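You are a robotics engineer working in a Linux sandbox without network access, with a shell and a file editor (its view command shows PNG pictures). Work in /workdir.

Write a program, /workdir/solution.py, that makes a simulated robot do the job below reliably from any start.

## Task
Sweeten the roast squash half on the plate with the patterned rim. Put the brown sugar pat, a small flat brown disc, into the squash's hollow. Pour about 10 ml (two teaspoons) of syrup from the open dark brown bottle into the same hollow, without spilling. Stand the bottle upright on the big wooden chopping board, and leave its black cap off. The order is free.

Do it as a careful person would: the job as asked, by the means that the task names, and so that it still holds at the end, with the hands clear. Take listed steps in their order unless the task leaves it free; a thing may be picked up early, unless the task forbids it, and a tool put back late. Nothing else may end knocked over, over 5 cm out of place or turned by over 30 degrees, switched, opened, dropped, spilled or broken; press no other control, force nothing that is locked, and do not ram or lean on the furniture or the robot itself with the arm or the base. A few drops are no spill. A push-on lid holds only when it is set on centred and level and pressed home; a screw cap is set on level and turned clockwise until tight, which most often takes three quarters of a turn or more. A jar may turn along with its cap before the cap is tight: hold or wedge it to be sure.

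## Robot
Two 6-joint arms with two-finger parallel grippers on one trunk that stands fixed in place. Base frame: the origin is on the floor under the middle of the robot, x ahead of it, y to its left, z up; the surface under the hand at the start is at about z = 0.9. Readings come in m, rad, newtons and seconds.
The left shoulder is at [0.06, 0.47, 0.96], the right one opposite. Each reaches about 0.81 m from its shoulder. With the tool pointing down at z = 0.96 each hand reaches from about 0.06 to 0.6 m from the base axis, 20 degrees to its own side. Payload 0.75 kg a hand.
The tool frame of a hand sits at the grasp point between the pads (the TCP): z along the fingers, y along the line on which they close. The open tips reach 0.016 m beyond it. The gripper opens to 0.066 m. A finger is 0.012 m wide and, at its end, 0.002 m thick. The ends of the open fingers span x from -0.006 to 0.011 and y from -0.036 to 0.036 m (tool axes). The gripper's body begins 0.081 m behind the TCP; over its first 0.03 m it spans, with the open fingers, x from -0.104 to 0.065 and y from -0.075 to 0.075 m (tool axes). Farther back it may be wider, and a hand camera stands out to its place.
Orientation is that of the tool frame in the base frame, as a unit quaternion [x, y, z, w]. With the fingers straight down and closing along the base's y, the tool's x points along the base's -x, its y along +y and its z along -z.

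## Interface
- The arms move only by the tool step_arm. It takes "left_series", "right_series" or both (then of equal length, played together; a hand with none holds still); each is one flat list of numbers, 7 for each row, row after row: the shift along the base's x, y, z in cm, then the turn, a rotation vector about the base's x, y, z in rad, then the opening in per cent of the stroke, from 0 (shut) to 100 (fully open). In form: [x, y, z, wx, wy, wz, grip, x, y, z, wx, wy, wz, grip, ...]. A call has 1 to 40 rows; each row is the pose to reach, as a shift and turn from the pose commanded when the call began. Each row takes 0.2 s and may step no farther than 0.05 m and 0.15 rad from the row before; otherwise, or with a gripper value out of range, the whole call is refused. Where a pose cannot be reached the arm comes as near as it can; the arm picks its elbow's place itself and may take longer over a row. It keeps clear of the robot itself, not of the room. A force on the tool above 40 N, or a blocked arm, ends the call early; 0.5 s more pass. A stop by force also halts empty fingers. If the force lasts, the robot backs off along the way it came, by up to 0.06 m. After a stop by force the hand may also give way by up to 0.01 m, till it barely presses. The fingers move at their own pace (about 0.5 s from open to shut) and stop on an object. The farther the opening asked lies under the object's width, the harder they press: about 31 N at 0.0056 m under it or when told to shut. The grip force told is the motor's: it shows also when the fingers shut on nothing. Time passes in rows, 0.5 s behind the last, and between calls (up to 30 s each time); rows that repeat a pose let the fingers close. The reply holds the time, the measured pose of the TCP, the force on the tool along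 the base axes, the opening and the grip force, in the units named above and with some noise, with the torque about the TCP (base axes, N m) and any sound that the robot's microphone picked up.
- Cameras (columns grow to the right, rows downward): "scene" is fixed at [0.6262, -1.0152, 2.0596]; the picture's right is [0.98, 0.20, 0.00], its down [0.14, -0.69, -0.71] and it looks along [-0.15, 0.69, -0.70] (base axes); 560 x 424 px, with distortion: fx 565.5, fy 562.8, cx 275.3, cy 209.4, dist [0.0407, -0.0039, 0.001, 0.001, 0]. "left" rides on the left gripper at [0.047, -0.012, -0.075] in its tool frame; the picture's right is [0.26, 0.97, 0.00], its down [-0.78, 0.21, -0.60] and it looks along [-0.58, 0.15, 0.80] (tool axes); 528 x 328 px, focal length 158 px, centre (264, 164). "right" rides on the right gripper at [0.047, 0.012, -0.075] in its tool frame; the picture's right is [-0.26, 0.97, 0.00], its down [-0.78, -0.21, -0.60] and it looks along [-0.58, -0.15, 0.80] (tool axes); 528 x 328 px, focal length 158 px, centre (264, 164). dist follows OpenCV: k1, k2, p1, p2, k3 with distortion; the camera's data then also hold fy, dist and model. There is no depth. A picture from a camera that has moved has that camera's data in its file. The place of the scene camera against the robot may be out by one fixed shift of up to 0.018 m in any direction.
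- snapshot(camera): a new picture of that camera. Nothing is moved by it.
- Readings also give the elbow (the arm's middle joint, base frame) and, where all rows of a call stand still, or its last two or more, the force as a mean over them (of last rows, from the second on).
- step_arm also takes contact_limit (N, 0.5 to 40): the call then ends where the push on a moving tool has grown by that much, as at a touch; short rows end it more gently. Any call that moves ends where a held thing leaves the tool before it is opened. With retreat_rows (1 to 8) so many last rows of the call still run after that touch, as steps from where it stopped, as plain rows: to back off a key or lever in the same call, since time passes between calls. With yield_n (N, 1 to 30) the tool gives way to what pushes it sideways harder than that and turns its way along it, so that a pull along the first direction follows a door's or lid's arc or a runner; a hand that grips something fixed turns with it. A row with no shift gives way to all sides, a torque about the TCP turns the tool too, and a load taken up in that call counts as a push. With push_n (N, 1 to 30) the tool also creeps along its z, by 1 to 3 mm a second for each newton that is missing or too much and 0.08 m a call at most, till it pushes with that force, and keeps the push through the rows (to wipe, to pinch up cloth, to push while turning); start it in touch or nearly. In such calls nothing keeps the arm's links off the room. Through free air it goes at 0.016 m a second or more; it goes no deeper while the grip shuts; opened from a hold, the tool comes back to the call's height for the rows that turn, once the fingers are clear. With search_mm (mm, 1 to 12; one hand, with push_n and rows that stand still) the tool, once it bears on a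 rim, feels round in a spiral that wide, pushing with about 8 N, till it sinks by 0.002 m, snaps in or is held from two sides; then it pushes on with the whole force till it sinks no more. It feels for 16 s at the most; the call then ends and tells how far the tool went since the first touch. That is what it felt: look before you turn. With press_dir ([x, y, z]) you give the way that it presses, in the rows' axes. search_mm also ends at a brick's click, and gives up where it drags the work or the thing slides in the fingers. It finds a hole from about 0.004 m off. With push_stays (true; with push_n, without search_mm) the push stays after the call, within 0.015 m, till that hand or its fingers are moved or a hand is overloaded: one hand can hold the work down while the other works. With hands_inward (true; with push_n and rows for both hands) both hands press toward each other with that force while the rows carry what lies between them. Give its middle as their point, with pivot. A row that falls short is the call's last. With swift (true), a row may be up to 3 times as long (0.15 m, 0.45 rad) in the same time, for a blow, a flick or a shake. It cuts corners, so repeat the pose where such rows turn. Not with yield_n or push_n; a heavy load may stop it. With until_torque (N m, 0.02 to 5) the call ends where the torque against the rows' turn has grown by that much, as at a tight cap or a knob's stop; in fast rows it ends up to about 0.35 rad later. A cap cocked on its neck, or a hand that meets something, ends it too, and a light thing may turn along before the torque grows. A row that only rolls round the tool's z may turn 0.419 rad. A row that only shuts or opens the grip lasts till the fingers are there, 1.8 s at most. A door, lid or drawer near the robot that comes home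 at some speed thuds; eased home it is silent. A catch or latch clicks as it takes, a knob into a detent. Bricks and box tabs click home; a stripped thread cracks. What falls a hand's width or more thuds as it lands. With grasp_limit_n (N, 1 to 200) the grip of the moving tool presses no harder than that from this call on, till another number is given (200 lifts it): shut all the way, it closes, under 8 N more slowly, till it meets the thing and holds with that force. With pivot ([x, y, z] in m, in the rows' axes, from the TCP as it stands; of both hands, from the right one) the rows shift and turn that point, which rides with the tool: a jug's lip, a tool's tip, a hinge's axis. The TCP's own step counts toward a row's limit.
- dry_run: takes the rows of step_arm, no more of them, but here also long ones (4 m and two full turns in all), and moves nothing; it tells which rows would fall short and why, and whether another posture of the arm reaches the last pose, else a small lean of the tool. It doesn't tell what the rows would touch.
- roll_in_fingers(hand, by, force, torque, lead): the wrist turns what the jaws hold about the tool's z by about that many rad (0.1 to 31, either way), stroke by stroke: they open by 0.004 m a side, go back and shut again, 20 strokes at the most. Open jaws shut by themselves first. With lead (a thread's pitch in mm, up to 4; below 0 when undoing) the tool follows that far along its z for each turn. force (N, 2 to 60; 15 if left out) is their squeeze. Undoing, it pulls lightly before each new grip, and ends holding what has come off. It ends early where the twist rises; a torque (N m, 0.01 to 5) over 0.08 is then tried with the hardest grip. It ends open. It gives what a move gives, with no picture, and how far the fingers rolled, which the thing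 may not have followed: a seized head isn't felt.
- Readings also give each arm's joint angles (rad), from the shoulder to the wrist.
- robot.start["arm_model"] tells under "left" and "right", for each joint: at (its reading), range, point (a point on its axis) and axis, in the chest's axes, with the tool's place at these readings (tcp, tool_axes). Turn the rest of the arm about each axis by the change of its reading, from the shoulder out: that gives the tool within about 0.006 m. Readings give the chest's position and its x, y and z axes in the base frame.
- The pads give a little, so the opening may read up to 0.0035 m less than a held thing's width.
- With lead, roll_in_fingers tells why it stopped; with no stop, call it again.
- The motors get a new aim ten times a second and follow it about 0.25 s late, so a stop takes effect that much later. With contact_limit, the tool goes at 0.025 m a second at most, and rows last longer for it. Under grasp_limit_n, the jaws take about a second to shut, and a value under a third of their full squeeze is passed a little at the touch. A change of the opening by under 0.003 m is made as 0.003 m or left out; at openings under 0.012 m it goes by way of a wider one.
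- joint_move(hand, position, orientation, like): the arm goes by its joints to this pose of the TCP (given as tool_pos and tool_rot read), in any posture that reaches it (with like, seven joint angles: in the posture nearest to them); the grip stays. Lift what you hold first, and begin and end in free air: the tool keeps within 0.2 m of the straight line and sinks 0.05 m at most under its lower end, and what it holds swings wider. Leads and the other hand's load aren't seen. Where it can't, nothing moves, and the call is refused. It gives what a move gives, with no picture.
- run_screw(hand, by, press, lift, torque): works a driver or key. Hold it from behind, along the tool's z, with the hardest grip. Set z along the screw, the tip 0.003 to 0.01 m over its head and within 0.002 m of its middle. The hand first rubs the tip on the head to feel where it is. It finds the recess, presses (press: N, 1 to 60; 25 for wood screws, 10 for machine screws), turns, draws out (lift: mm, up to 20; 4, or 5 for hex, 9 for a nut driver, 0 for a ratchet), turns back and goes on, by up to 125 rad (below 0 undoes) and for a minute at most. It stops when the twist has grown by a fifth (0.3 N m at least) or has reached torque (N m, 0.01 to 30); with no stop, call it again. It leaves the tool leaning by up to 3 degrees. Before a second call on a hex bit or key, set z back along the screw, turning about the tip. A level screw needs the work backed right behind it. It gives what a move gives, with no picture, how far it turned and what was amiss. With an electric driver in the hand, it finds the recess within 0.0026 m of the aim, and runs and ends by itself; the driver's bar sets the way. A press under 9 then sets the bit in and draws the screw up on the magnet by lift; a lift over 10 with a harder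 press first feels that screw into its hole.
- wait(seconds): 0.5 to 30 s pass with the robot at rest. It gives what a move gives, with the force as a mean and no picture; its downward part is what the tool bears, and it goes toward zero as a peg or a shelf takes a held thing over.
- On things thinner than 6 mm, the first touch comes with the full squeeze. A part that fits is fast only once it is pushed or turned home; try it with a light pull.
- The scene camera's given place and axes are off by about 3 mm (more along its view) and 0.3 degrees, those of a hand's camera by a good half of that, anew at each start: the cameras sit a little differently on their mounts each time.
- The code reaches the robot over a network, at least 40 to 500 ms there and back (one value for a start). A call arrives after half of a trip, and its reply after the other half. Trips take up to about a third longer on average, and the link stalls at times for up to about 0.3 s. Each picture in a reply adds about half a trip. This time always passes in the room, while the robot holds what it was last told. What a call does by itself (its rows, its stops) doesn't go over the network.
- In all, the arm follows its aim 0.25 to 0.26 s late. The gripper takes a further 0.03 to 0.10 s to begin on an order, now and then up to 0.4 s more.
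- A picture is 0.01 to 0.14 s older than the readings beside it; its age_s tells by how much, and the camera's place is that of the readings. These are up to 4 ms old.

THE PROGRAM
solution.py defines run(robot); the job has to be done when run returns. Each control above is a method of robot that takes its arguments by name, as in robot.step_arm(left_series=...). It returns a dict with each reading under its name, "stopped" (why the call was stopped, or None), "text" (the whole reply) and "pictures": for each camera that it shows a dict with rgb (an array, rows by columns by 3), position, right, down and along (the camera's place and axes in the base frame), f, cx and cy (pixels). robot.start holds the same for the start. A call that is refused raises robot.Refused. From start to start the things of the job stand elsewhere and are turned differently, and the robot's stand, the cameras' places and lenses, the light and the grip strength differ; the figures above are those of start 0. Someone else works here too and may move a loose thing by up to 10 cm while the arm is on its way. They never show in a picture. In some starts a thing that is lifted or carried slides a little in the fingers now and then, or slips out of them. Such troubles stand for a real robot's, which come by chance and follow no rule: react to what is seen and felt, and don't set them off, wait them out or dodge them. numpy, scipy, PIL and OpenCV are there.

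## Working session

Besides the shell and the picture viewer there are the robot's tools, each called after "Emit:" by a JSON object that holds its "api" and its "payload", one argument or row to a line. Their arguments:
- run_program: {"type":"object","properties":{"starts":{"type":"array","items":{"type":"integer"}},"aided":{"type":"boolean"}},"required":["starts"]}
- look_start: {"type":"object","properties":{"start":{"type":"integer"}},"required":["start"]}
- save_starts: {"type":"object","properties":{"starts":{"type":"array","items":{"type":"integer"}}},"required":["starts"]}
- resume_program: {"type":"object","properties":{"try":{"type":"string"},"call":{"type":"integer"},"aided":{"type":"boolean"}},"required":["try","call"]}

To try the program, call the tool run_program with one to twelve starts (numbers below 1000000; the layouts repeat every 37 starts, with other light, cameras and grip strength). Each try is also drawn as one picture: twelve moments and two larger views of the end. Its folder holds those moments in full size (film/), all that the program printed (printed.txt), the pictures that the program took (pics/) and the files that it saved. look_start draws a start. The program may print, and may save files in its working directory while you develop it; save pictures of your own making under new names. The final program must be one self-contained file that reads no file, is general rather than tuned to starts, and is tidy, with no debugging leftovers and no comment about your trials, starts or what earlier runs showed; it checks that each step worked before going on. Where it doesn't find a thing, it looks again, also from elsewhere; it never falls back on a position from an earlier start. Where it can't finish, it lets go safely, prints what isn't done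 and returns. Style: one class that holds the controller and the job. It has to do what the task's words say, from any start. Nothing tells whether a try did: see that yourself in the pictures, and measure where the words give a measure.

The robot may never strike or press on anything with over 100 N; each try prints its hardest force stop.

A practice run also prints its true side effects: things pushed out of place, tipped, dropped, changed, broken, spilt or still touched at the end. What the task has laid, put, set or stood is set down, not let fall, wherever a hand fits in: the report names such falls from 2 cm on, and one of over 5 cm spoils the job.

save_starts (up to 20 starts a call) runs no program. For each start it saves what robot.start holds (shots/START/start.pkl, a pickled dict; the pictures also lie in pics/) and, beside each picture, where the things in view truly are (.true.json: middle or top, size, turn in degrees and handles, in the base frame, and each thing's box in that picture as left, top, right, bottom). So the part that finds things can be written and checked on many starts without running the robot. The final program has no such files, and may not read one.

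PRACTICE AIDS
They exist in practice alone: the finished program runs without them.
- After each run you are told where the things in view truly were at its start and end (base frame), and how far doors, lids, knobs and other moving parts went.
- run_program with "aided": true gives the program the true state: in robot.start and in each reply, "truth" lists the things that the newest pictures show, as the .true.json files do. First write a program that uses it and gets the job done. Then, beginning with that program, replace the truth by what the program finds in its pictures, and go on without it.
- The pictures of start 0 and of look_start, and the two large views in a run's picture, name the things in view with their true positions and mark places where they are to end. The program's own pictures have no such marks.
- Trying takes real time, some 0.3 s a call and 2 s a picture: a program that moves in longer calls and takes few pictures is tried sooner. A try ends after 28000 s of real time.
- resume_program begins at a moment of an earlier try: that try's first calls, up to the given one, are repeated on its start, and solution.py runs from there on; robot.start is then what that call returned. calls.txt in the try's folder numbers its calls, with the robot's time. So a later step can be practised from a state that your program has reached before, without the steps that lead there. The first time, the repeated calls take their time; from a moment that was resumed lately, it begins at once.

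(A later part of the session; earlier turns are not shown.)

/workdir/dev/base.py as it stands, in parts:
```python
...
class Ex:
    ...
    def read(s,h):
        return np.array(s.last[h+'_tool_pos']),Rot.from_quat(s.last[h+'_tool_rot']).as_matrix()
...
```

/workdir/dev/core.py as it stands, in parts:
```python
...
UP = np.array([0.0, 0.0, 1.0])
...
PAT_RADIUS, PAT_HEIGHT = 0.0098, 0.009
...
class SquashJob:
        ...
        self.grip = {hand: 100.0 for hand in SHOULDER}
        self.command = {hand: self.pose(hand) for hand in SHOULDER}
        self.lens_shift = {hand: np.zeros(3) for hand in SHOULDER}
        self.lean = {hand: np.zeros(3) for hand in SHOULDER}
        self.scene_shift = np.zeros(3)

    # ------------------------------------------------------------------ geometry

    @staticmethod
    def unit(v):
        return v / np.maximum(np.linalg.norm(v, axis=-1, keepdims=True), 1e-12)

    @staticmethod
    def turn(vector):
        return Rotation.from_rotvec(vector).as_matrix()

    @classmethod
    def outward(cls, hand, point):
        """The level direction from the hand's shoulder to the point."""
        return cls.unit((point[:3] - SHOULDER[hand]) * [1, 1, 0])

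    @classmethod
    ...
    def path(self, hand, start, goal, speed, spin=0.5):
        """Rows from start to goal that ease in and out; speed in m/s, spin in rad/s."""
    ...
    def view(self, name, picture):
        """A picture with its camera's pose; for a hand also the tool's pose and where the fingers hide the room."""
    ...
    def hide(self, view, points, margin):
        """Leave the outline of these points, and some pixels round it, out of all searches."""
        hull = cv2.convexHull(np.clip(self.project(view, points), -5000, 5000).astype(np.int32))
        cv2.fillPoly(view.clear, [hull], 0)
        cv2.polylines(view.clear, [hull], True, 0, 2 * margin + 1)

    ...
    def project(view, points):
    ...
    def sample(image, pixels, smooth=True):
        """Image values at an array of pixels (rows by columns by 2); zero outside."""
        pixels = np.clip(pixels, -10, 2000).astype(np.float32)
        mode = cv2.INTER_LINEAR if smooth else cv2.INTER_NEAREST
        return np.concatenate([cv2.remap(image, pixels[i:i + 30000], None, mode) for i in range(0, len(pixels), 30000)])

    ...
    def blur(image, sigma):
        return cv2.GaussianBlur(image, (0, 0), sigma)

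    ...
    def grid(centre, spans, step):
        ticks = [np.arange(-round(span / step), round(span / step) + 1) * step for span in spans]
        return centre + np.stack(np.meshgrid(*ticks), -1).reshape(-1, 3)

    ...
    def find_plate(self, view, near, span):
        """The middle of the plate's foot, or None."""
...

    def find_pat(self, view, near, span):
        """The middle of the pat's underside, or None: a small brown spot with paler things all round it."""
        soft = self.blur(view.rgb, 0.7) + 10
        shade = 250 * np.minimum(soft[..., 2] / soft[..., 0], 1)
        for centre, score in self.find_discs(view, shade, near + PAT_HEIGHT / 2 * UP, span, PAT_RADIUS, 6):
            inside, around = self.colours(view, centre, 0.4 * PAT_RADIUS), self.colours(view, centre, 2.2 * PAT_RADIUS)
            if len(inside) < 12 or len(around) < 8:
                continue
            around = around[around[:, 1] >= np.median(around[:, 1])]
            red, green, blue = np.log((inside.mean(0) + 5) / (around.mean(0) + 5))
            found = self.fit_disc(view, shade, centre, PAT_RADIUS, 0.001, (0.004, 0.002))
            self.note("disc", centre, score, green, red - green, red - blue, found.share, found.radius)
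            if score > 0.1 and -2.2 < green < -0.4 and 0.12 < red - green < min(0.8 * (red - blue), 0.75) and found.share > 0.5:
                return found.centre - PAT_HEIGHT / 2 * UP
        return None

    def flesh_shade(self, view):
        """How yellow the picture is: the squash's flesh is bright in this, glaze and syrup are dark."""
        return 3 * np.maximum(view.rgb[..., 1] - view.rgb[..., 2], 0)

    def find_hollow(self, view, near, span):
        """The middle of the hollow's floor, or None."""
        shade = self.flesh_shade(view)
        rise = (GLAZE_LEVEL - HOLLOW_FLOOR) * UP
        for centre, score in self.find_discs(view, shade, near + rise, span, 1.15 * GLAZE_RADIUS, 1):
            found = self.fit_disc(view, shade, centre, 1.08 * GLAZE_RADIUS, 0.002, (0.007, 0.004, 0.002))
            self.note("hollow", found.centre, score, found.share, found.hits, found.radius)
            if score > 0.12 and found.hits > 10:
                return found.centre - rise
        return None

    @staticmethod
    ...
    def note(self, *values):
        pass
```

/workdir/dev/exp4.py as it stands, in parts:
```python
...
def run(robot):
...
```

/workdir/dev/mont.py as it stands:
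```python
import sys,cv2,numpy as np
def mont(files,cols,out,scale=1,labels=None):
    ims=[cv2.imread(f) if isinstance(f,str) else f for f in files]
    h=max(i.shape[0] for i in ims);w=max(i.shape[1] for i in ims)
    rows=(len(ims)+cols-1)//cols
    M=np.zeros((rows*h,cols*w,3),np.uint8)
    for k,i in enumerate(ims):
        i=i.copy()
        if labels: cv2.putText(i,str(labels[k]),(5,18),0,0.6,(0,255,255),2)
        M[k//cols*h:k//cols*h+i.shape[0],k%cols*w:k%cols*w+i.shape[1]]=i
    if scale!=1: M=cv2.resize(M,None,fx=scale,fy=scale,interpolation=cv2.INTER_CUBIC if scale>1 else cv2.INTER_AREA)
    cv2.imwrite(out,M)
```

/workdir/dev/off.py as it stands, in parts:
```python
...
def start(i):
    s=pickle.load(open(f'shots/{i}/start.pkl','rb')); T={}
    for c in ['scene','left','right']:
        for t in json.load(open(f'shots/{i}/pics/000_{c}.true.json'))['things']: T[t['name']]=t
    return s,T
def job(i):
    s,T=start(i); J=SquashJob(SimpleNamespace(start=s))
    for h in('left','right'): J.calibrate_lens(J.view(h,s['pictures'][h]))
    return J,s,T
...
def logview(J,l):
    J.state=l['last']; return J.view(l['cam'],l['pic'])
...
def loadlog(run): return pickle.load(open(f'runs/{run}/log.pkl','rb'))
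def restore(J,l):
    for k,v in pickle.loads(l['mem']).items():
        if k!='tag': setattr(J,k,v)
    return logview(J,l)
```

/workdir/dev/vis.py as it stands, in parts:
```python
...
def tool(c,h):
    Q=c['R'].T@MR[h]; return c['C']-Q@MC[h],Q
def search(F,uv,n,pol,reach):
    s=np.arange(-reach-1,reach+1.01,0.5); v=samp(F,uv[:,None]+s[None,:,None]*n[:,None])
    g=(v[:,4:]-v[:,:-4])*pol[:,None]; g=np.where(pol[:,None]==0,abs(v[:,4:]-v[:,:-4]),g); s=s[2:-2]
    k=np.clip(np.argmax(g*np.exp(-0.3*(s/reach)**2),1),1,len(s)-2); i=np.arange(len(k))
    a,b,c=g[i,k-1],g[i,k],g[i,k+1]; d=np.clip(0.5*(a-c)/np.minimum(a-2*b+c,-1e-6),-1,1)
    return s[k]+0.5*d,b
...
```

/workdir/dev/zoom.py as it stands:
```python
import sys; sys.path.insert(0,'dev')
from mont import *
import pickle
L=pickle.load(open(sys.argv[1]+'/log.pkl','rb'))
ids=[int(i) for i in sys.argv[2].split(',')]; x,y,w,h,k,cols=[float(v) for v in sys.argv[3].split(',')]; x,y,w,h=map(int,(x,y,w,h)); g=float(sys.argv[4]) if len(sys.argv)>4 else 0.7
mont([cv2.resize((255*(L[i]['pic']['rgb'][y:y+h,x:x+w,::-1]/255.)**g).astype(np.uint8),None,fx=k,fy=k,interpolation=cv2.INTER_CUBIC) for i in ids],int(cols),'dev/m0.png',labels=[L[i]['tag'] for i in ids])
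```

View /workdir/dev/m0.png

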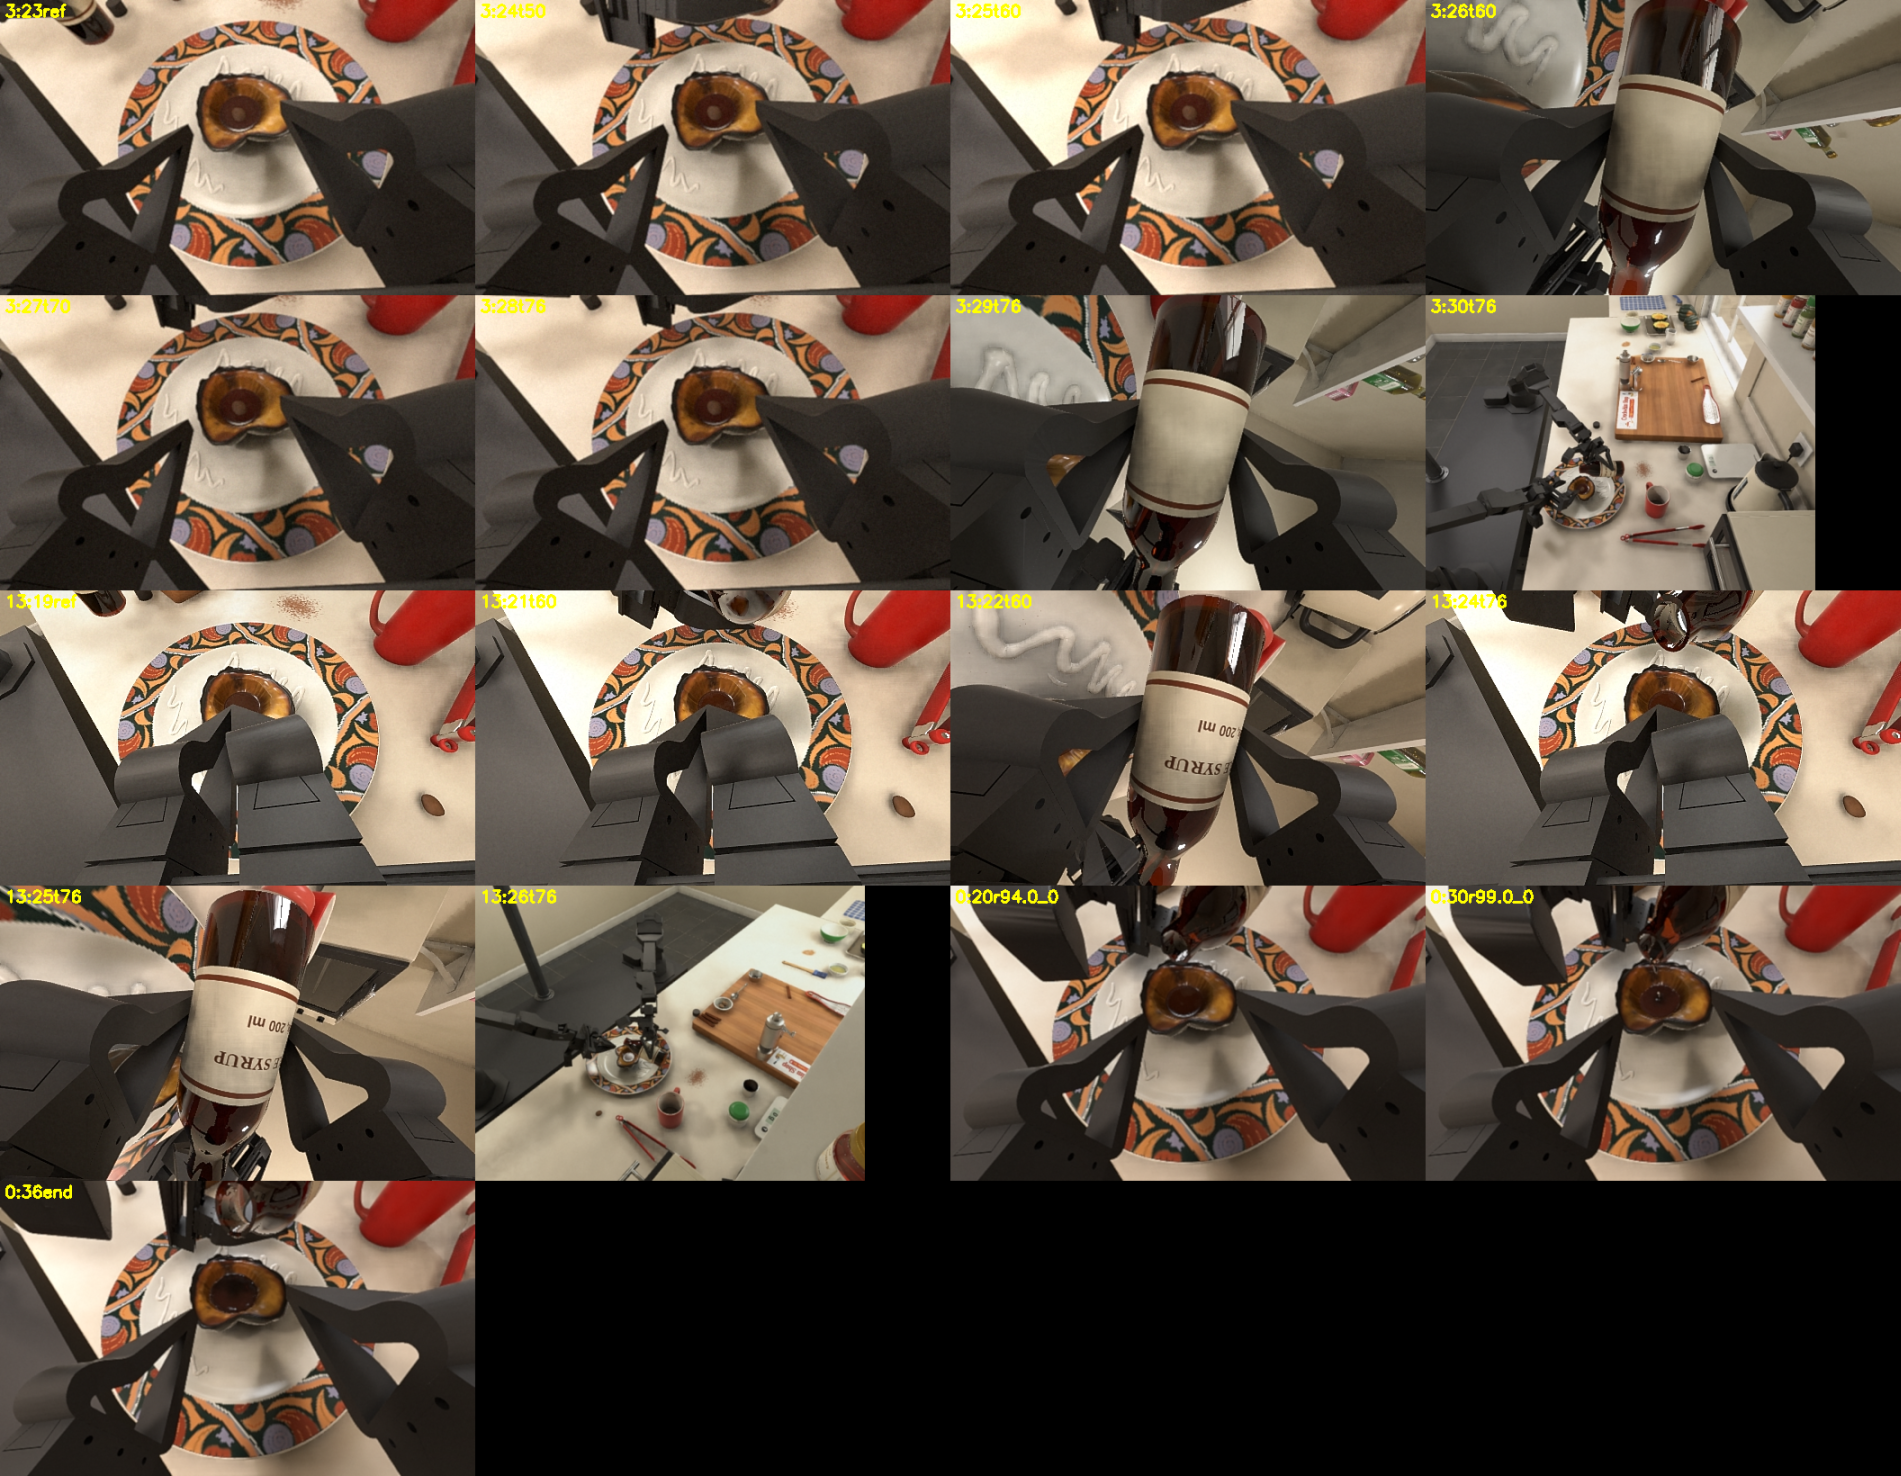

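```bash
cd /workdir && python3 dev/zoom.py runs/006_start0 24,26,27,28,29,30,31,32,33,35 222,35,100,105,3.6,5 0.6
```

```text
(no output)
```

View /workdir/dev/m0.png

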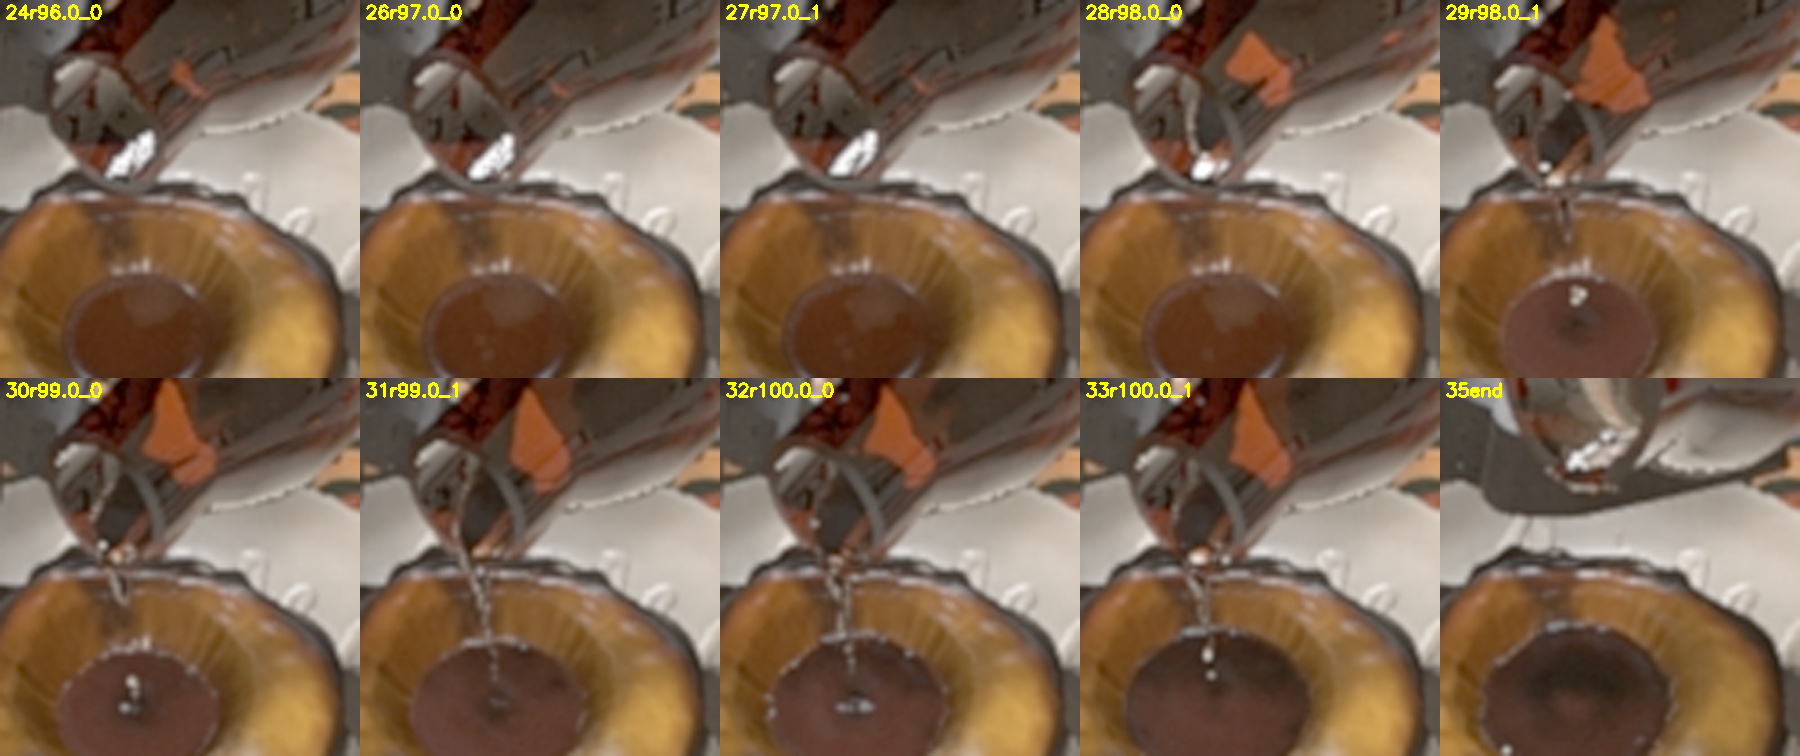

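```bash
cd /workdir && cat > dev/ed.py <<'E'
import re
def sub_method(name,new,path='dev/core.py'):
    """Replace method `name` (with decorators) by `new`."""
    s=open(path).read()
    m=re.search(r'(    @\w+\n)?    def '+name+r'\(.*?(?=\n\n    (?:def |@|# ---)|\n\n\n|\Z)',s,re.S)
    assert m,name
    new=new.strip('\n')
    s=s[:m.start()]+new+s[m.end():] if new else s[:m.start()]+s[m.end()+2:]
    open(path,'w').write(s)
def add_after(name,new,path='dev/core.py'):
    s=open(path).read()
    m=re.search(r'(    @\w+\n)?    def '+name+r'\(.*?(?=\n\n    (?:def |@|# ---)|\n\n\n|\Z)',s,re.S)
    assert m,name
    open(path,'w').write(s[:m.end()]+'\n\n'+new.strip('\n')+s[m.end():])
def rep(a,b,path='dev/core.py'):
    s=open(path).read(); assert s.count(a)==1,(s.count(a),a); open(path,'w').write(s.replace(a,b))
E
cp dev/core.py dev/core_v1.py
python3 - <<'E'
import sys; sys.path.insert(0,'dev')
from ed import *
add_after('grid','''
    def overhead(self, view, centre, span, step):
        """A level square as the view shows it: its points, their colours, and whether each is in sight."""
        points = self.grid(centre, (span, span, 0), step)
        points = points.reshape(2 * round(span / step) + 1, -1, 3)
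        pixels = self.project(view, points)
        return points, self.sample(view.rgb, pixels), self.sample(view.clear, pixels, False) > 0
''')
sub_method('colours','')
sub_method('find_pat','''
    def find_pat(self, view, near, span):
        """The middle of the pat's underside, or None: a brown spot of its size, alone on a pale ground."""
        points, rgb, seen = self.overhead(view, near + PAT_HEIGHT / 2 * UP, span + 0.03, 0.001)
        tone = np.log(self.blur(rgb, 1) + 8)
        tone -= self.blur(cv2.dilate(tone, np.ones((41, 41))), 5)
        dark, warm = -tone[..., 1], tone[..., 0] - tone[..., 2]
        brown = seen & (dark > 0.35) & (warm > 0.17)
        count, labels, stats, middles = cv2.connectedComponentsWithStats(
            cv2.morphologyEx(brown.astype(np.uint8), cv2.MORPH_OPEN, np.ones((5, 5))))
        best, least = None, 1.0
        for label in range(1, count):
            column, row = np.round(middles[label]).astype(int)
            if not 100 < stats[label, cv2.CC_STAT_AREA] < 900 or min(row, column, len(seen) - 1 - max(row, column)) < 26:
                continue
            window = np.s_[row - 26:row + 27, column - 26:column + 27]
            distance = np.linalg.norm(points[window] - points[row, column], axis=-1)
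            core, ring = distance < 0.005, seen[window] & (distance > 0.018) & (distance < 0.026)
            red, green, blue = tone[window][core].mean(0)
            spot = (labels[window] == label) & (dark[window] > -0.42 * green)
            if ring.sum() < 300 or not seen[window][distance < 0.011].all() or spot.sum() < 100:
                continue
            width, length = 4 * np.sqrt(np.linalg.eigvalsh(np.cov(points[window][spot][:, :2].T)))
            pale, clutter = (dark[window][ring] < 0.35).mean(), brown[window][ring].mean()
            misfit = np.abs([(width - 0.019) / 0.008, (length - 0.023) / 0.012, (green + 1.1) / 0.8, (red - green - 0.28) / 0.25,
                             (green - blue - 0.22) / 0.22, (1 - pale) / 0.75, clutter / 0.15])
            self.note("spot", points[row, column], width, length, green, red - green, green - blue, pale, clutter, misfit.max())
            if misfit.max() < least:
                best, least = points[window][spot].mean(0) - PAT_HEIGHT / 2 * UP, misfit.max()
        return best
''')
E
cat > dev/pat1.py <<'E'
from off import *
def test(J,v,p,near,span,lab):
    N=[]; J.note=lambda *a:N.append(a)
    vis=J.sample(v.clear,J.project(v,p[None,None]),False)[0,0]
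    t=time.time(); f=J.find_pat(v,near,span); t=time.time()-t
    good=[n for n in N if np.linalg.norm(n[1]-p)<0.04]; bad=[n for n in N if np.linalg.norm(n[1]-p)>=0.04]
    print(lab,vis,None if f is None else ((f-p)*1e3).round(0)[:2],round(t,2),np.round(min(good,key=lambda n:n[-1])[2:],3) if good else '-', 'BAD '+str(np.round(min(bad,key=lambda n:n[-1])[1],2))+str(np.round(min(bad,key=lambda n:n[-1])[2:],2)) if bad and min(n[-1] for n in bad)<1.6 else '')
for i in range(20):
    J,s,T=job(i); p=np.r_[T['brown sugar pat']['centre'][:2],0.9]
    for c in('scene','right'):
        test(J,J.view(c,s['pictures'][c]),p,np.array([0.42,-0.25,0.9]),0.32,f'{i}{c[0]}')
for run,st in(('011_start3',3),('011_start13',13)):
    J,s,T=job(st); p=np.r_[T['brown sugar pat']['centre'][:2],0.9]
    for l in loadlog(run)[4:9]: test(J,restore(J,l),p,p,0.13,run[4:]+l['tag'])
E
python3 dev/pat1.py
```

```text
0s 1 [ 1. 12.] 0.3 [ 0.018  0.02  -1.018  0.247  0.189  1.     0.     0.267] BAD [ 0.42 -0.2   0.9 ][ 0.02  0.02 -0.79  0.19  0.14  0.56  0.07  0.59]
0r 1 [10. -7.] 0.15 [ 0.017  0.019 -0.897  0.247  0.183  1.     0.     0.375] BAD [ 0.2 -0.1  0.9][ 0.01  0.02 -0.7   0.05  0.14  0.44  0.06  1.35]
1s 1 [-9. -3.] 0.21 [ 0.018  0.023 -1.113  0.261  0.19   1.     0.     0.152] BAD [ 0.72 -0.11  0.9 ][ 0.02  0.03 -0.81  0.11  0.21  0.7   0.04  0.7 ]
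1r 1 [ 11. -26.] 0.15 [ 0.018  0.021 -0.897  0.276  0.216  1.     0.     0.253] BAD [ 0.25 -0.21  0.9 ][ 0.01  0.02 -0.84  0.1   0.1   0.41  0.07  0.83]
2s 1 [ -3. -10.] 0.2 [ 0.017  0.02  -1.051  0.218  0.191  1.     0.     0.285] BAD [ 0.55 -0.24  0.9 ][ 0.01  0.03 -0.97  0.46  0.02  0.68  0.06  0.91]
2r 1 [ 0. -6.] 0.15 [ 0.017  0.019 -0.985  0.262  0.177  1.     0.     0.334] BAD [ 0.34 -0.14  0.9 ][ 0.01  0.02 -0.86  0.31  0.2   0.63  0.16  1.1 ]
3s 1 [ 8. -2.] 0.2 [ 0.017  0.02  -0.972  0.248  0.199  0.676  0.024  0.432] BAD [ 0.57 -0.33  0.9 ][ 0.01  0.03 -0.86  0.47 -0.    0.63  0.16  1.08]
3r 1 [ 4. 12.] 0.15 [ 0.016  0.019 -0.932  0.257  0.197  0.808  0.     0.395] BAD [ 0.6  -0.15  0.9 ][ 0.01  0.02 -0.78  0.19  0.18  0.59  0.21  1.4 ]
4s 1 [-8.  9.] 0.2 [ 0.018  0.02  -1.037  0.252  0.206  1.     0.     0.251] BAD [ 0.55 -0.32  0.9 ][ 0.02  0.03 -0.79  0.42  0.05  0.75  0.05  0.75]
4r 1 None 0.16 - BAD [0.26 0.07 0.9 ][ 0.01  0.04 -0.55  0.09  0.12  0.45  0.1   1.02]
5s 1 [3. 2.] 0.23 [ 0.016  0.019 -1.031  0.24   0.208  1.     0.     0.342] BAD [ 0.33 -0.13  0.9 ][ 0.01  0.03 -0.85  0.2   0.06  0.64  0.08  0.82]
5r 0 None 0.16 - 
6s 1 [ 8. -3.] 0.2 [ 0.018  0.02  -0.988  0.249  0.208  1.     0.     0.265] BAD [ 0.22 -0.44  0.9 ][ 0.01  0.02 -2.01  0.08  0.15  0.15  0.01  1.13]
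6r 1 [-4. 21.] 0.15 [ 0.015  0.018 -0.942  0.244  0.217  1.     0.     0.469] BAD [0.62 0.02 0.9 ][ 0.02  0.04 -0.47  0.21  0.13  0.97  0.03  1.28]
7s 1 [-10.   7.] 0.2 [ 0.017  0.019 -0.963  0.235  0.155  1.     0.     0.311] BAD [ 0.74 -0.26  0.9 ][ 0.01  0.03 -0.44  0.09  0.09  0.69  0.15  0.98]
7r 0 None 0.13 - 
8s 1 [-13.  16.] 0.15 [ 0.02   0.027 -0.997  0.219  0.146  0.529  0.017  0.628] BAD [0.64 0.07 0.9 ][ 0.02  0.03 -0.44  0.15  0.07  0.6   0.03  0.82]
8r 1 [-15.  16.] 0.11 [ 0.017  0.019 -0.964  0.299  0.296  0.738  0.004  0.35 ] BAD [ 0.54 -0.23  0.9 ][ 0.02  0.02 -0.92  0.53  0.05  0.85  0.12  0.98]
9s 1 [-7.  5.] 0.14 [ 0.015  0.023 -0.957  0.208  0.131  1.     0.     0.439] 
9r 1 [-4.  8.] 0.1 [ 0.016  0.018 -0.991  0.261  0.24   1.     0.     0.406] BAD [ 0.23 -0.42  0.9 ][ 0.01  0.03 -0.58  0.06  0.13  0.48  0.05  1.03]
10s 1 [ -8. -12.] 0.14 [ 0.017  0.018 -1.036  0.243  0.201  1.     0.     0.376] BAD [ 0.44 -0.2   0.9 ][ 0.02  0.03 -0.88  0.05  0.15  0.44  0.11  0.9 ]
10r 1 None 0.1 - 
11s 1 [-6.  7.] 0.14 [ 0.017  0.02  -0.929  0.235  0.176  1.     0.     0.253] BAD [ 0.55 -0.27  0.9 ][ 0.01  0.02 -0.6   0.32  0.02  0.75  0.09  0.9 ]
11r 1 [-2. -8.] 0.1 [ 0.015  0.019 -0.959  0.242  0.198  1.     0.     0.445] BAD [ 0.19 -0.16  0.9 ][ 0.01  0.02 -0.71  0.06  0.14  0.45  0.04  1.38]
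12s 1 [7. 6.] 0.14 [ 0.017  0.02  -0.947  0.243  0.174  1.     0.     0.305] BAD [ 0.44 -0.07  0.9 ][ 0.01  0.03 -0.78  0.05  0.35  0.52  0.11  1.2 ]
12r 1 [-27. -25.] 0.11 [ 0.015  0.019 -0.906  0.259  0.174  0.982  0.     0.512] BAD [ 0.34 -0.09  0.9 ][ 0.01  0.01 -1.22  0.09  0.14  0.14  0.23  1.53]
13s 1 [-4.  7.] 0.15 [ 0.017  0.019 -1.051  0.236  0.199  1.     0.     0.326] BAD [ 0.54 -0.22  0.9 ][ 0.02  0.03 -0.64  0.4  -0.01  0.81  0.04  1.06]
13r 1 [-6.  6.] 0.11 [ 0.016  0.02  -1.082  0.256  0.243  1.     0.     0.37 ] BAD [0.32 0.03 0.9 ][ 0.01  0.03 -1.19  0.29  0.24  0.57  0.23  1.56]
14s 1 [  4. -10.] 0.14 [ 0.017  0.02  -0.894  0.242  0.202  1.     0.     0.286] BAD [ 0.2  -0.34  0.9 ][ 0.01  0.02 -0.85  0.07  0.13  0.33  0.06  0.89]
14r 1 None 0.1 - BAD [0.61 0.03 0.9 ][ 0.02  0.03 -0.47  0.15  0.12  0.45  0.16  1.09]
15s 1 [-2. -0.] 0.15 [ 0.016  0.02  -0.913  0.221  0.17   1.     0.     0.352] BAD [ 0.45 -0.29  0.9 ][ 0.01  0.02 -0.83  0.02  0.21  0.54  0.12  1.03]
15r 1 [-14. -23.] 0.11 [ 0.015  0.018 -0.967  0.244  0.209  1.     0.     0.503] BAD [ 0.33 -0.27  0.9 ][ 0.03  0.04 -0.67  0.31  0.35  0.53  0.23  1.55]
16s 1 [-9. -1.] 0.14 [ 0.017  0.019 -1.03   0.239  0.17   1.     0.     0.307] BAD [ 0.14 -0.15  0.9 ][ 0.02  0.03 -1.01  0.05  0.14  0.57  0.03  0.91]
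16r 0 None 0.11 - BAD [ 0.4  -0.03  0.9 ][ 0.01  0.02 -1.1   0.12  0.15  0.12  0.    1.18]
17s 1 [1. 1.] 0.16 [ 0.017  0.02  -0.985  0.256  0.194  1.     0.     0.281] BAD [ 0.1  -0.18  0.9 ][ 0.01  0.02 -1.18  0.09  0.13  0.48  0.02  1.17]
17r 1 [-5. -4.] 0.11 [ 0.017  0.022 -0.936  0.314  0.245  1.     0.     0.207] BAD [ 0.21 -0.22  0.9 ][ 0.01  0.03 -0.86  0.09  0.1   0.33  0.08  1.04]
18s 1 [  1. -11.] 0.16 [ 0.018  0.02  -1.084  0.256  0.207  1.     0.     0.266] BAD [ 0.21 -0.2   0.9 ][ 0.01  0.03 -0.83  0.06  0.12  0.38  0.1   0.96]
18r 0 [-238.   79.] 0.11 - BAD [ 0.22 -0.36  0.9 ][ 0.01  0.03 -1.04  0.06  0.13  0.42  0.06  0.99]
19s 1 [13.  8.] 0.14 [ 0.018  0.022 -0.934  0.241  0.168  1.     0.     0.235] BAD [ 0.41 -0.03  0.9 ][ 0.02  0.02 -1.11  0.12  0.13  0.02  0.    1.31]
19r 1 [ -2. -12.] 0.11 [ 0.015  0.02  -0.912  0.269  0.207  1.     0.     0.46 ] BAD [ 0.56 -0.26  0.9 ][ 0.02  0.03 -0.74  0.38  0.04  0.82  0.1   0.83]
start34park 1 [10. -5.] 0.02 [ 0.015  0.017 -0.998  0.235  0.189  0.693  0.019  0.488] BAD [ 0.13 -0.5   0.9 ][ 0.01  0.01 -1.02  0.05  0.16  0.51  0.02  0.92]
start35take_pat 1 [1. 1.] 0.03 [ 0.017  0.021 -0.969  0.246  0.219  0.676  0.117  0.777] BAD [ 0.22 -0.28  0.9 ][ 0.01  0.02 -1.86  0.09  0.13  0.17  0.16  1.29]
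start36take_pat 1 None 0.03 [ 0.009  0.017 -1.869  0.097  0.107  0.191  0.126  1.279] 
start37take_pat 1 None 0.02 [ 0.02   0.043 -1.013  0.158  0.224  0.477  0.105  1.646] 
start38take_pat 1 [0. 1.] 0.02 [ 0.018  0.02  -1.217  0.259  0.224  0.732  0.     0.358] 
start134park 1 [-5.  6.] 0.02 [ 0.017  0.021 -0.945  0.251  0.192  0.978  0.     0.249] 
start135take_pat 1 [-0. -1.] 0.02 [ 0.017  0.021 -0.955  0.254  0.193  1.     0.     0.201] BAD [ 0.41 -0.16  0.9 ][ 0.01  0.02 -0.99  0.34  0.26  0.64  0.15  1.02]
start136take_pat 1 [ 0. -2.] 0.03 [ 0.018  0.021 -1.02   0.254  0.209  1.     0.     0.18 ] BAD [ 0.56 -0.24  0.9 ][ 0.02  0.04 -1.03  0.56  0.12  0.74  0.13  1.57]
start137take_pat 1 [-0. -2.] 0.03 [ 0.018  0.022 -1.09   0.248  0.227  0.924  0.     0.128] BAD [ 0.5  -0.14  0.9 ][ 0.01  0.02 -0.64  0.24  0.24  0.38  0.21  1.42]
start138take_pat 1 [ 1. -2.] 0.02 [ 0.018  0.021 -1.116  0.227  0.161  0.767  0.     0.311] 
```

```bash
cd /workdir && python3 - <<'E'
import sys; sys.path.insert(0,'dev')
from ed import *
rep('''        dark, warm = -tone[..., 1], tone[..., 0] - tone[..., 2]
        brown = seen & (dark > 0.35) & (warm > 0.17)
''','''        dark = -tone[..., 1]
        brown = seen & (dark > 0.35) & (3 * tone[..., 0] - 2 * tone[..., 1] - tone[..., 2] > 0.45)
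''')
rep('''            misfit = np.abs([(width - 0.019) / 0.008, (length - 0.023) / 0.012, (green + 1.1) / 0.8, (red - green - 0.28) / 0.25,
                             (green - blue - 0.22) / 0.22, (1 - pale) / 0.75, clutter / 0.15])
''','''            misfit = np.linalg.norm([(width - 0.017) / 0.007, (length - 0.0205) / 0.012, (green + 1.02) / 0.6, clutter / 0.15,
                                     (red - green - 0.26) / 0.16, (green - blue - 0.21) / 0.18, (1 - pale) / 0.8])
''')
s=open('dev/core.py').read().replace('misfit.max()','misfit'); open('dev/core.py','w').write(s)
E
python3 dev/pat1.py | cut -c1-170 | awk '{print}' | sed 's/  */ /g'
```

```text
0s 1 [ 1. 12.] 0.28 [ 0.017 0.019 -1.018 0.247 0.189 1. 0. 0.181] BAD [ 0.42 -0.2 0.9 ][ 0.01 0.02 -0.86 0.21 0.13 0.54 0.06 1.27]
0r 1 [10. -7.] 0.15 [ 0.016 0.018 -0.897 0.247 0.183 1. 0. 0.395] 
1s 1 [-9. -3.] 0.19 [ 0.017 0.022 -1.113 0.261 0.19 1. 0. 0.247] BAD [ 0.72 -0.11 0.9 ][ 0.01 0.02 -0.93 0.12 0.21 0.69 0. 1.36]
1r 1 [ 12. -26.] 0.14 [ 0.017 0.02 -0.903 0.276 0.216 1. 0. 0.226] 
2s 1 [ -3. -10.] 0.19 [ 0.016 0.018 -1.051 0.218 0.191 1. 0. 0.386] 
2r 1 [ 0. -6.] 0.15 [ 0.016 0.019 -0.985 0.262 0.177 1. 0. 0.272] BAD [ 0.34 -0.14 0.9 ][ 0.01 0.02 -0.85 0.29 0.21 0.64 0.13 1.42]
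3s 1 [ 8. -2.] 0.19 [ 0.016 0.019 -0.972 0.248 0.199 0.676 0. 0.455] BAD [ 0.43 -0.27 0.9 ][ 0.02 0.03 -0.73 0.26 0.31 0.59 0.13 1.53]
3r 1 [ 4. 12.] 0.13 [ 0.015 0.017 -0.932 0.257 0.197 0.808 0. 0.488] 
4s 1 [-8. 9.] 0.19 [ 0.017 0.019 -1.037 0.252 0.206 1. 0. 0.161] BAD [ 0.55 -0.32 0.9 ][ 0.02 0.03 -0.72 0.39 0.04 0.75 0.05 1.48]
4r 1 None 0.14 - 
5s 1 [3. 2.] 0.2 [ 0.015 0.018 -1.031 0.24 0.208 1. 0. 0.342] BAD [ 0.33 -0.13 0.9 ][ 0.01 0.02 -0.83 0.21 0.06 0.61 0.05 1.38]
5r 0 None 0.15 - 
6s 1 [ 8. -3.] 0.19 [ 0.017 0.019 -0.988 0.249 0.208 1. 0. 0.15 ] 
6r 1 [-4. 21.] 0.14 [ 0.014 0.016 -0.942 0.244 0.217 1. 0. 0.603] 
7s 1 [-10. 7.] 0.2 [ 0.016 0.019 -0.963 0.235 0.155 1. 0. 0.404] 
7r 0 None 0.15 - 
8s 1 [-14. 15.] 0.2 [ 0.019 0.025 -1.021 0.226 0.152 0.536 0. 0.844] BAD [ 0.41 -0.14 0.9 ][ 0.02 0.03 -0.53 0.23 0.29 0.62 0.13 1.54]
8r 1 [-15. 16.] 0.15 [ 0.017 0.019 -0.964 0.299 0.296 0.738 0. 0.648] 
9s 1 [-8. 4.] 0.2 [ 0.014 0.021 -0.969 0.212 0.143 1. 0. 0.632] BAD [0.7 0.03 0.9 ][ 0.01 0.02 -1.01 0.13 0.21 0.69 0. 1.13]
9r 1 [-4. 8.] 0.15 [ 0.015 0.017 -0.991 0.261 0.24 1. 0. 0.493] 
10s 1 [ -8. -12.] 0.21 [ 0.016 0.018 -1.036 0.243 0.201 1. 0. 0.264] 
10r 1 None 0.15 - 
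11s 1 [-6. 8.] 0.2 [ 0.016 0.019 -0.92 0.237 0.175 1. 0. 0.368] BAD [ 0.41 -0.21 0.9 ][ 0.02 0.03 -0.86 0.24 0.27 0.57 0.14 1.44]
11r 1 [-2. -8.] 0.15 [ 0.015 0.017 -0.959 0.242 0.198 1. 0. 0.463] 
12s 1 [7. 6.] 0.2 [ 0.015 0.019 -0.947 0.243 0.174 1. 0. 0.368] 
12r 1 [-27. -25.] 0.15 [ 0.014 0.018 -0.906 0.259 0.174 0.982 0. 0.503] 
13s 1 [-4. 7.] 0.2 [ 0.016 0.018 -1.051 0.236 0.199 1. 0. 0.307] 
13r 1 [-6. 6.] 0.12 [ 0.015 0.019 -1.082 0.256 0.243 1. 0. 0.379] 
14s 1 [ 4. -10.] 0.16 [ 0.016 0.019 -0.894 0.242 0.202 1. 0. 0.31 ] 
14r 1 None 0.11 - BAD [0.61 0.03 0.9 ][ 0.01 0.02 -0.74 0.21 0.18 0.51 0.15 1.42]
15s 1 [-2. -0.] 0.15 [ 0.015 0.02 -0.913 0.221 0.17 1. 0. 0.439] 
15r 1 [-14. -23.] 0.1 [ 0.014 0.016 -0.967 0.244 0.209 1. 0. 0.605] 
16s 1 [-9. -1.] 0.15 [ 0.015 0.019 -1.03 0.239 0.17 1. 0. 0.377] BAD [ 0.41 -0.16 0.9 ][ 0.02 0.03 -0.6 0.24 0.27 0.66 0.1 1.33]
16r 0 None 0.11 - BAD [ 0.44 -0.14 0.9 ][ 0.01 0.02 -0.95 0.26 0.2 0.57 0.18 1.6 ]
17s 1 [1. 1.] 0.16 [ 0.016 0.019 -0.985 0.256 0.194 1. 0. 0.231] 
17r 1 [-5. -4.] 0.11 [ 0.017 0.021 -0.936 0.314 0.245 1. 0. 0.421] 
18s 1 [ 1. -11.] 0.15 [ 0.017 0.019 -1.084 0.256 0.207 1. 0. 0.14 ] 
18r 0 None 0.11 - 
19s 1 [13. 8.] 0.15 [ 0.017 0.022 -0.934 0.241 0.168 1. 0. 0.31 ] BAD [ 0.36 -0.11 0.9 ][ 0.02 0.03 -0.76 0.26 0.28 0.52 0.15 1.49]
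19r 1 [ -2. -13.] 0.11 [ 0.015 0.019 -0.922 0.27 0.211 1. 0. 0.42 ] BAD [ 0.56 -0.26 0.9 ][ 0.02 0.03 -0.74 0.38 0.04 0.82 0.1 1.57]
start34park 1 [10. -4.] 0.02 [ 0.014 0.016 -0.988 0.234 0.191 0.692 0. 0.663] 
start35take_pat 1 [1. 1.] 0.02 [ 0.016 0.02 -0.969 0.246 0.219 0.676 0.049 0.559] 
start36take_pat 1 None 0.02 - 
start37take_pat 1 None 0.02 [ 0.018 0.022 -1.336 0.33 0.358 0.643 0. 1.186] 
start38take_pat 1 [1. 1.] 0.02 [ 0.017 0.02 -1.191 0.258 0.224 0.746 0. 0.44 ] 
start134park 1 [-5. 6.] 0.02 [ 0.016 0.02 -0.945 0.251 0.192 0.978 0. 0.209] 
start135take_pat 1 [-0. -1.] 0.02 [ 0.017 0.02 -0.955 0.254 0.193 1. 0. 0.162] 
start136take_pat 1 [ 0. -2.] 0.02 [ 0.017 0.021 -1.02 0.254 0.209 1. 0. 0.047] 
start137take_pat 1 [-0. -2.] 0.02 [ 0.018 0.021 -1.09 0.248 0.227 0.924 0. 0.221] 
start138take_pat 1 [ 0. -2.] 0.02 [ 0.018 0.02 -1.123 0.227 0.165 0.777 0. 0.476] 
```

```bash
cd /workdir && python3 - <<'E'
import sys; sys.path.insert(0,'dev')
from ed import *
add_after('overhead','''
    @staticmethod
    def ground(tones):
        """The usual tone of the paler of these points."""
        return np.median(tones[tones[:, 1] >= np.percentile(tones[:, 1], 55)], 0)
''')
sub_method('find_pat','''
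    def find_pat(self, view, near, span):
        """The middle of the pat's underside, or None: a brown spot of its size, alone on a pale ground."""
        points, rgb, seen = self.overhead(view, near + PAT_HEIGHT / 2 * UP, span + 0.03, 0.001)
        if seen.sum() < 500:
            return None
        tone = np.log(self.blur(rgb, 1) + 8)
        relative = tone - self.ground(tone[seen])
        brown = seen & (relative[..., 1] < -0.35) & (relative @ [3, -2, -1] > 0.45)
        count, labels, stats, middles = cv2.connectedComponentsWithStats(
            cv2.morphologyEx(brown.astype(np.uint8), cv2.MORPH_OPEN, np.ones((5, 5))))
        best, least = None, 1.1
        for label in range(1, count):
            column, row = np.round(middles[label]).astype(int)
            if not 80 < stats[label, cv2.CC_STAT_AREA] < 900 or min(row, column, len(seen) - 1 - max(row, column)) < 26:
                continue
            window = np.s_[row - 26:row + 27, column - 26:column + 27]
            distance = np.linalg.norm(points[window] - points[row, column], axis=-1)
            ring = seen[window] & (distance > 0.018) & (distance < 0.026)
            if ring.sum() < 300 or not seen[window][distance < 0.008].all():
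                continue
            local = tone[window] - self.ground(tone[window][ring])
            red, green, blue = local[distance < 0.005].mean(0)
            spot = points[window][(labels[window] == label) & (local[..., 1] < 0.42 * green)]
            if len(spot) < 80:
                continue
            width, length = 4 * np.sqrt(np.linalg.eigvalsh(np.cov(spot[:, :2].T)))
            pale, clutter = (local[ring][:, 1] > -0.35).mean(), brown[window][ring].mean()
            misfit = np.linalg.norm([(width - 0.017) / 0.007, (length - 0.02) / 0.012, (green + 1) / 0.6, clutter / 0.15,
                                     (red - green - 0.26) / 0.16, (green - blue - 0.2) / 0.18, (1 - pale) / 0.8])
            self.note("spot", points[row, column], width, length, green, red - green, green - blue, pale, clutter, misfit)
            if misfit < least:
                best, least = spot.mean(0) - PAT_HEIGHT / 2 * UP, misfit
        return best
''')
E
python3 dev/pat1.py | sed 's/  */ /g' | awk '{split($0,a,"BAD"); n=split(a[1],b," "); m=split(a[2],c," "); printf "%s %s%s%s %s bad:%s %s %s| ", b[1],b[3],b[4],b[5],b[n-1] b[n], c[1] c[2],c[3], c[m]; if(NR%2==0) print ""}'
```

```text
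0s [1.12.] 0.0.139] bad:[0.29 -0.08 1.42]| 0r [10.-7.]0.12 0.0.319] bad:  | 
1s [-9.-3.]0.16 0.0.224] bad:[0.630.01 0.9 1.28]| 1r [12.-26.] 0.0.255] bad:  | 
2s [-3.-10.] 0.0.345] bad:[0.28 -0.06 1.46]| 2r [0.-6.] 0.0.229] bad:[0.34 -0.14 1.48]| 
3s [8.-2.] 0.0.487] bad:[0.43 -0.26 1.38]| 3r [4.12.] 0.0.508] bad:  | 
4s [-8.9.]0.24 0.0.095] bad:[0.41 -0.26 1.37]| 4r None0.18- 0.18- bad:[0.43 -0.04 1.44]| 
5s [3.2.]0.24 0.0.319] bad:[0.28 -0.05 ]| 5r None0.17- 0.17- bad:  | 
6s [8.-3.] 0.11] bad:[0.33 -0.01 1.24]| 6r [-4.21.]0.17 0.0.504] bad:  | 
7s [-10.7.]0.23 0.0.355] bad:[0.32 -0.12 1.44]| 7r None0.18- 0.18- bad:  | 
8s [-13.15.]0.2 0.0.824] bad:[0.30.07 0.9 1.31]| 8r [-15.16.]0.16 0.0.422] bad:  | 
9s [-7.5.]0.23 0.0.684] bad:[0.30.01 0.9 1.38]| 9r [-4.8.]0.17 0.44] bad:  | 
10s [-8.-12.] 0.0.224] bad:[0.31 -0.15 1.39]| 10r None0.2- 0.2- bad:[0.610.05 0.9 1.49]| 
11s [-6.8.]0.24 0.0.296] bad:[0.41 -0.21 1.27]| 11r [-2.-8.]0.17 0.0.439] bad:  | 
12s [7.6.]0.23 0.0.276] bad:[0.34 -0.13 1.35]| 12r [-27.-25.]0.17 0.0.509] bad:[0.46 -0.15 1.26]| 
13s [-4.7.]0.26 0.0.264] bad:[0.49 -0.12 1.27]| 13r [-5.6.]0.2 0.41] bad:  | 
14s [4.-10.] 0.0.373] bad:[0.43 -0.12 ]| 14r None0.16- 0.16- bad:[0.30.01 0.9 1.56]| 
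15s [-2.-0.]0.23 0.0.388] bad:[0.28 -0.15 1.43]| 15r [-14.-23.]0.16 0.0.412] bad:  | 
16s [-9.-1.]0.23 0.0.363] bad:[0.4 -0.16 1.37]| 16r None0.14- 0.14- bad:[0.34 -0.11 1.54]| 
17s [1.1.]0.21 0.0.227] bad:[0.33 -0.08 1.43]| 17r [-5.-4.]0.13 0.0.273] bad:[0.29 -0.1 ]| 
18s [1.-11.] 0.0.122] bad:[0.42 -0.27 1.49]| 18r None0.17- 0.17- bad:  | 
19s [13.8.]0.21 0.0.299] bad:[0.36 -0.11 1.24]| 19r [-2.-12.] 0.0.408] bad:  | 
start34park [10.-4.]0.03 0.0.634] bad:  | start35take_pat [2.1.]0.03 0.46] bad:  | 
start36take_pat [1.1.]0.03 0.0.407] bad:  | start37take_pat [1.1.]0.02 0.0.473] bad:  | 
start38take_pat [1.1.]0.02 0.0.502] bad:  | start134park [-5.6.]0.03 0.0.174] bad:  | 
start135take_pat [-0.-1.]0.03 0.0.144] bad:  | start136take_pat [0.-2.] 0.0.091] bad:  | 
start137take_pat [-0.-2.]0.02 0.0.238] bad:  | start138take_pat [0.-2.] 0.0.383] bad:  | 
```

```bash
cd /workdir && cat > dev/h1.py <<'E'
from off import *
ims=[];lab=[]
for run,st,ids in(('011_start3',3,[4,11,12,13,16,23,24,27]),('011_start13',13,[4,19,21,24]),('006_start0',0,[9,10,28,29,30,31,32,33,35,36])):
    J,s,T=job(st); sq=np.array(T['squash']['top']); L=loadlog(run)
    for i in ids:
        l=L[i]
        if l['cam']!='right': continue
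        v=restore(J,l) if 'mem' in l else logview(J,l)
        N=[]; J.note=lambda *a:N.append(a)
        p=J.find_plate(v,sq-0.019*UP,0.12); near=sq if p is None else p+0.019*UP
        if J.state['right_gripper_width']<0.025: J.hide(v,J.grid(v.tcp+v.tool@[0.004,0,0.012],(0.009,0.009,0.004),0.004),2)
        h=J.find_hollow(v,near,0.1)
        print(run,i,l['tag'],None if p is None else ((p-sq)*1e3).round(1),None if h is None else ((h-near)*1e3).round(1),np.round(N[-1][2:],4))
E
python3 dev/h1.py
```

```text
011_start3 4 4park [  4.2  -0.3 -18.6] [-1.8  9.3  0. ] [ 0.1803  0.2917 14.      0.0257]
011_start3 11 11lay_pat [ -3.5   4.3 -19.3] [ 1.4 -0.2  0. ] [ 0.1849  0.9259 25.      0.0229]
011_start3 12 12lay_pat None [-1.6  4.6  0. ] [ 0.1783  1.     24.      0.0222]
011_start3 13 13lay_pat None [-1.4  4.6  0. ] [ 0.1814  0.9615 25.      0.0222]
011_start3 16 16lay_pat [ -3.2   5.  -19.6] [-1.6 -0.6  0. ] [ 0.25    0.9375 45.      0.0247]
011_start3 23 23ref [ -1.8   3.3 -14.9] [-2.4 -0.3  0. ] [ 0.2408  0.8542 41.      0.025 ]
011_start3 24 24t50 [ -2.    3.3 -15.1] [-2.2 -0.1  0. ] [ 0.2383  0.875  42.      0.0247]
011_start3 27 27t70 [ -2.1   3.4 -15. ] [-2.3 -0.2  0. ] [ 0.2434  0.75   36.      0.0249]
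011_start13 4 4park [ -4.    1.8 -18.7] [-100.2   -7.6    0. ] [ 0.1606  0.4792 23.      0.0252]
011_start13 19 19ref [  5.2  -4.7 -18.2] [39.9 49.2  0. ] [ 0.1368  0.3125 15.      0.021 ]
011_start13 21 21t60 [  3.9  -5.9 -18.5] None [0.1523 0.0833 4.     0.0242]
011_start13 24 24t76 [  4.1  -5.5 -18.4] [-41.4  55.7   0. ] [ 0.1526  0.2292 11.      0.0255]
006_start0 9 9ref [ -4.7   6.7 -17.9] [ 0.4 -1.2  0. ] [ 0.1935  0.6458 31.      0.0233]
006_start0 10 10r60 [ -4.9   6.6 -18. ] [ 0.6 -1.8  0. ] [ 0.2033  0.625  30.      0.0236]
006_start0 28 28r98.0_0 [ -4.7   6.5 -18. ] [ 0.6 -1.   0. ] [ 0.2142  0.7292 35.      0.0232]
006_start0 29 29r98.0_1 [ -4.7   6.6 -18. ] [-0.  -0.3  0. ] [ 0.2211  0.8333 40.      0.0227]
006_start0 30 30r99.0_0 [ -4.7   6.5 -18. ] [ 0.3 -0.   0. ] [ 0.2294  0.6875 33.      0.0235]
006_start0 31 31r99.0_1 [ -4.7   6.4 -18.1] [0.6 0.7 0. ] [ 0.2309  0.6667 32.      0.0253]
006_start0 32 32r100.0_0 [ -4.7   6.5 -18. ] [1.  0.9 0. ] [ 0.2358  0.6458 31.      0.0263]
006_start0 33 33r100.0_1 [ -4.8   6.4 -18.1] [1.6 2.  0. ] [ 0.2345  0.8125 39.      0.0276]
006_start0 35 35end [ -4.8   6.4 -18. ] [1.7 2.7 0. ] [ 0.2427  0.7083 34.      0.0283]
006_start0 36 36end [ -5.    6.7 -18.2] [2.  2.9 0. ] [ 0.2456  0.6667 32.      0.0282]
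```

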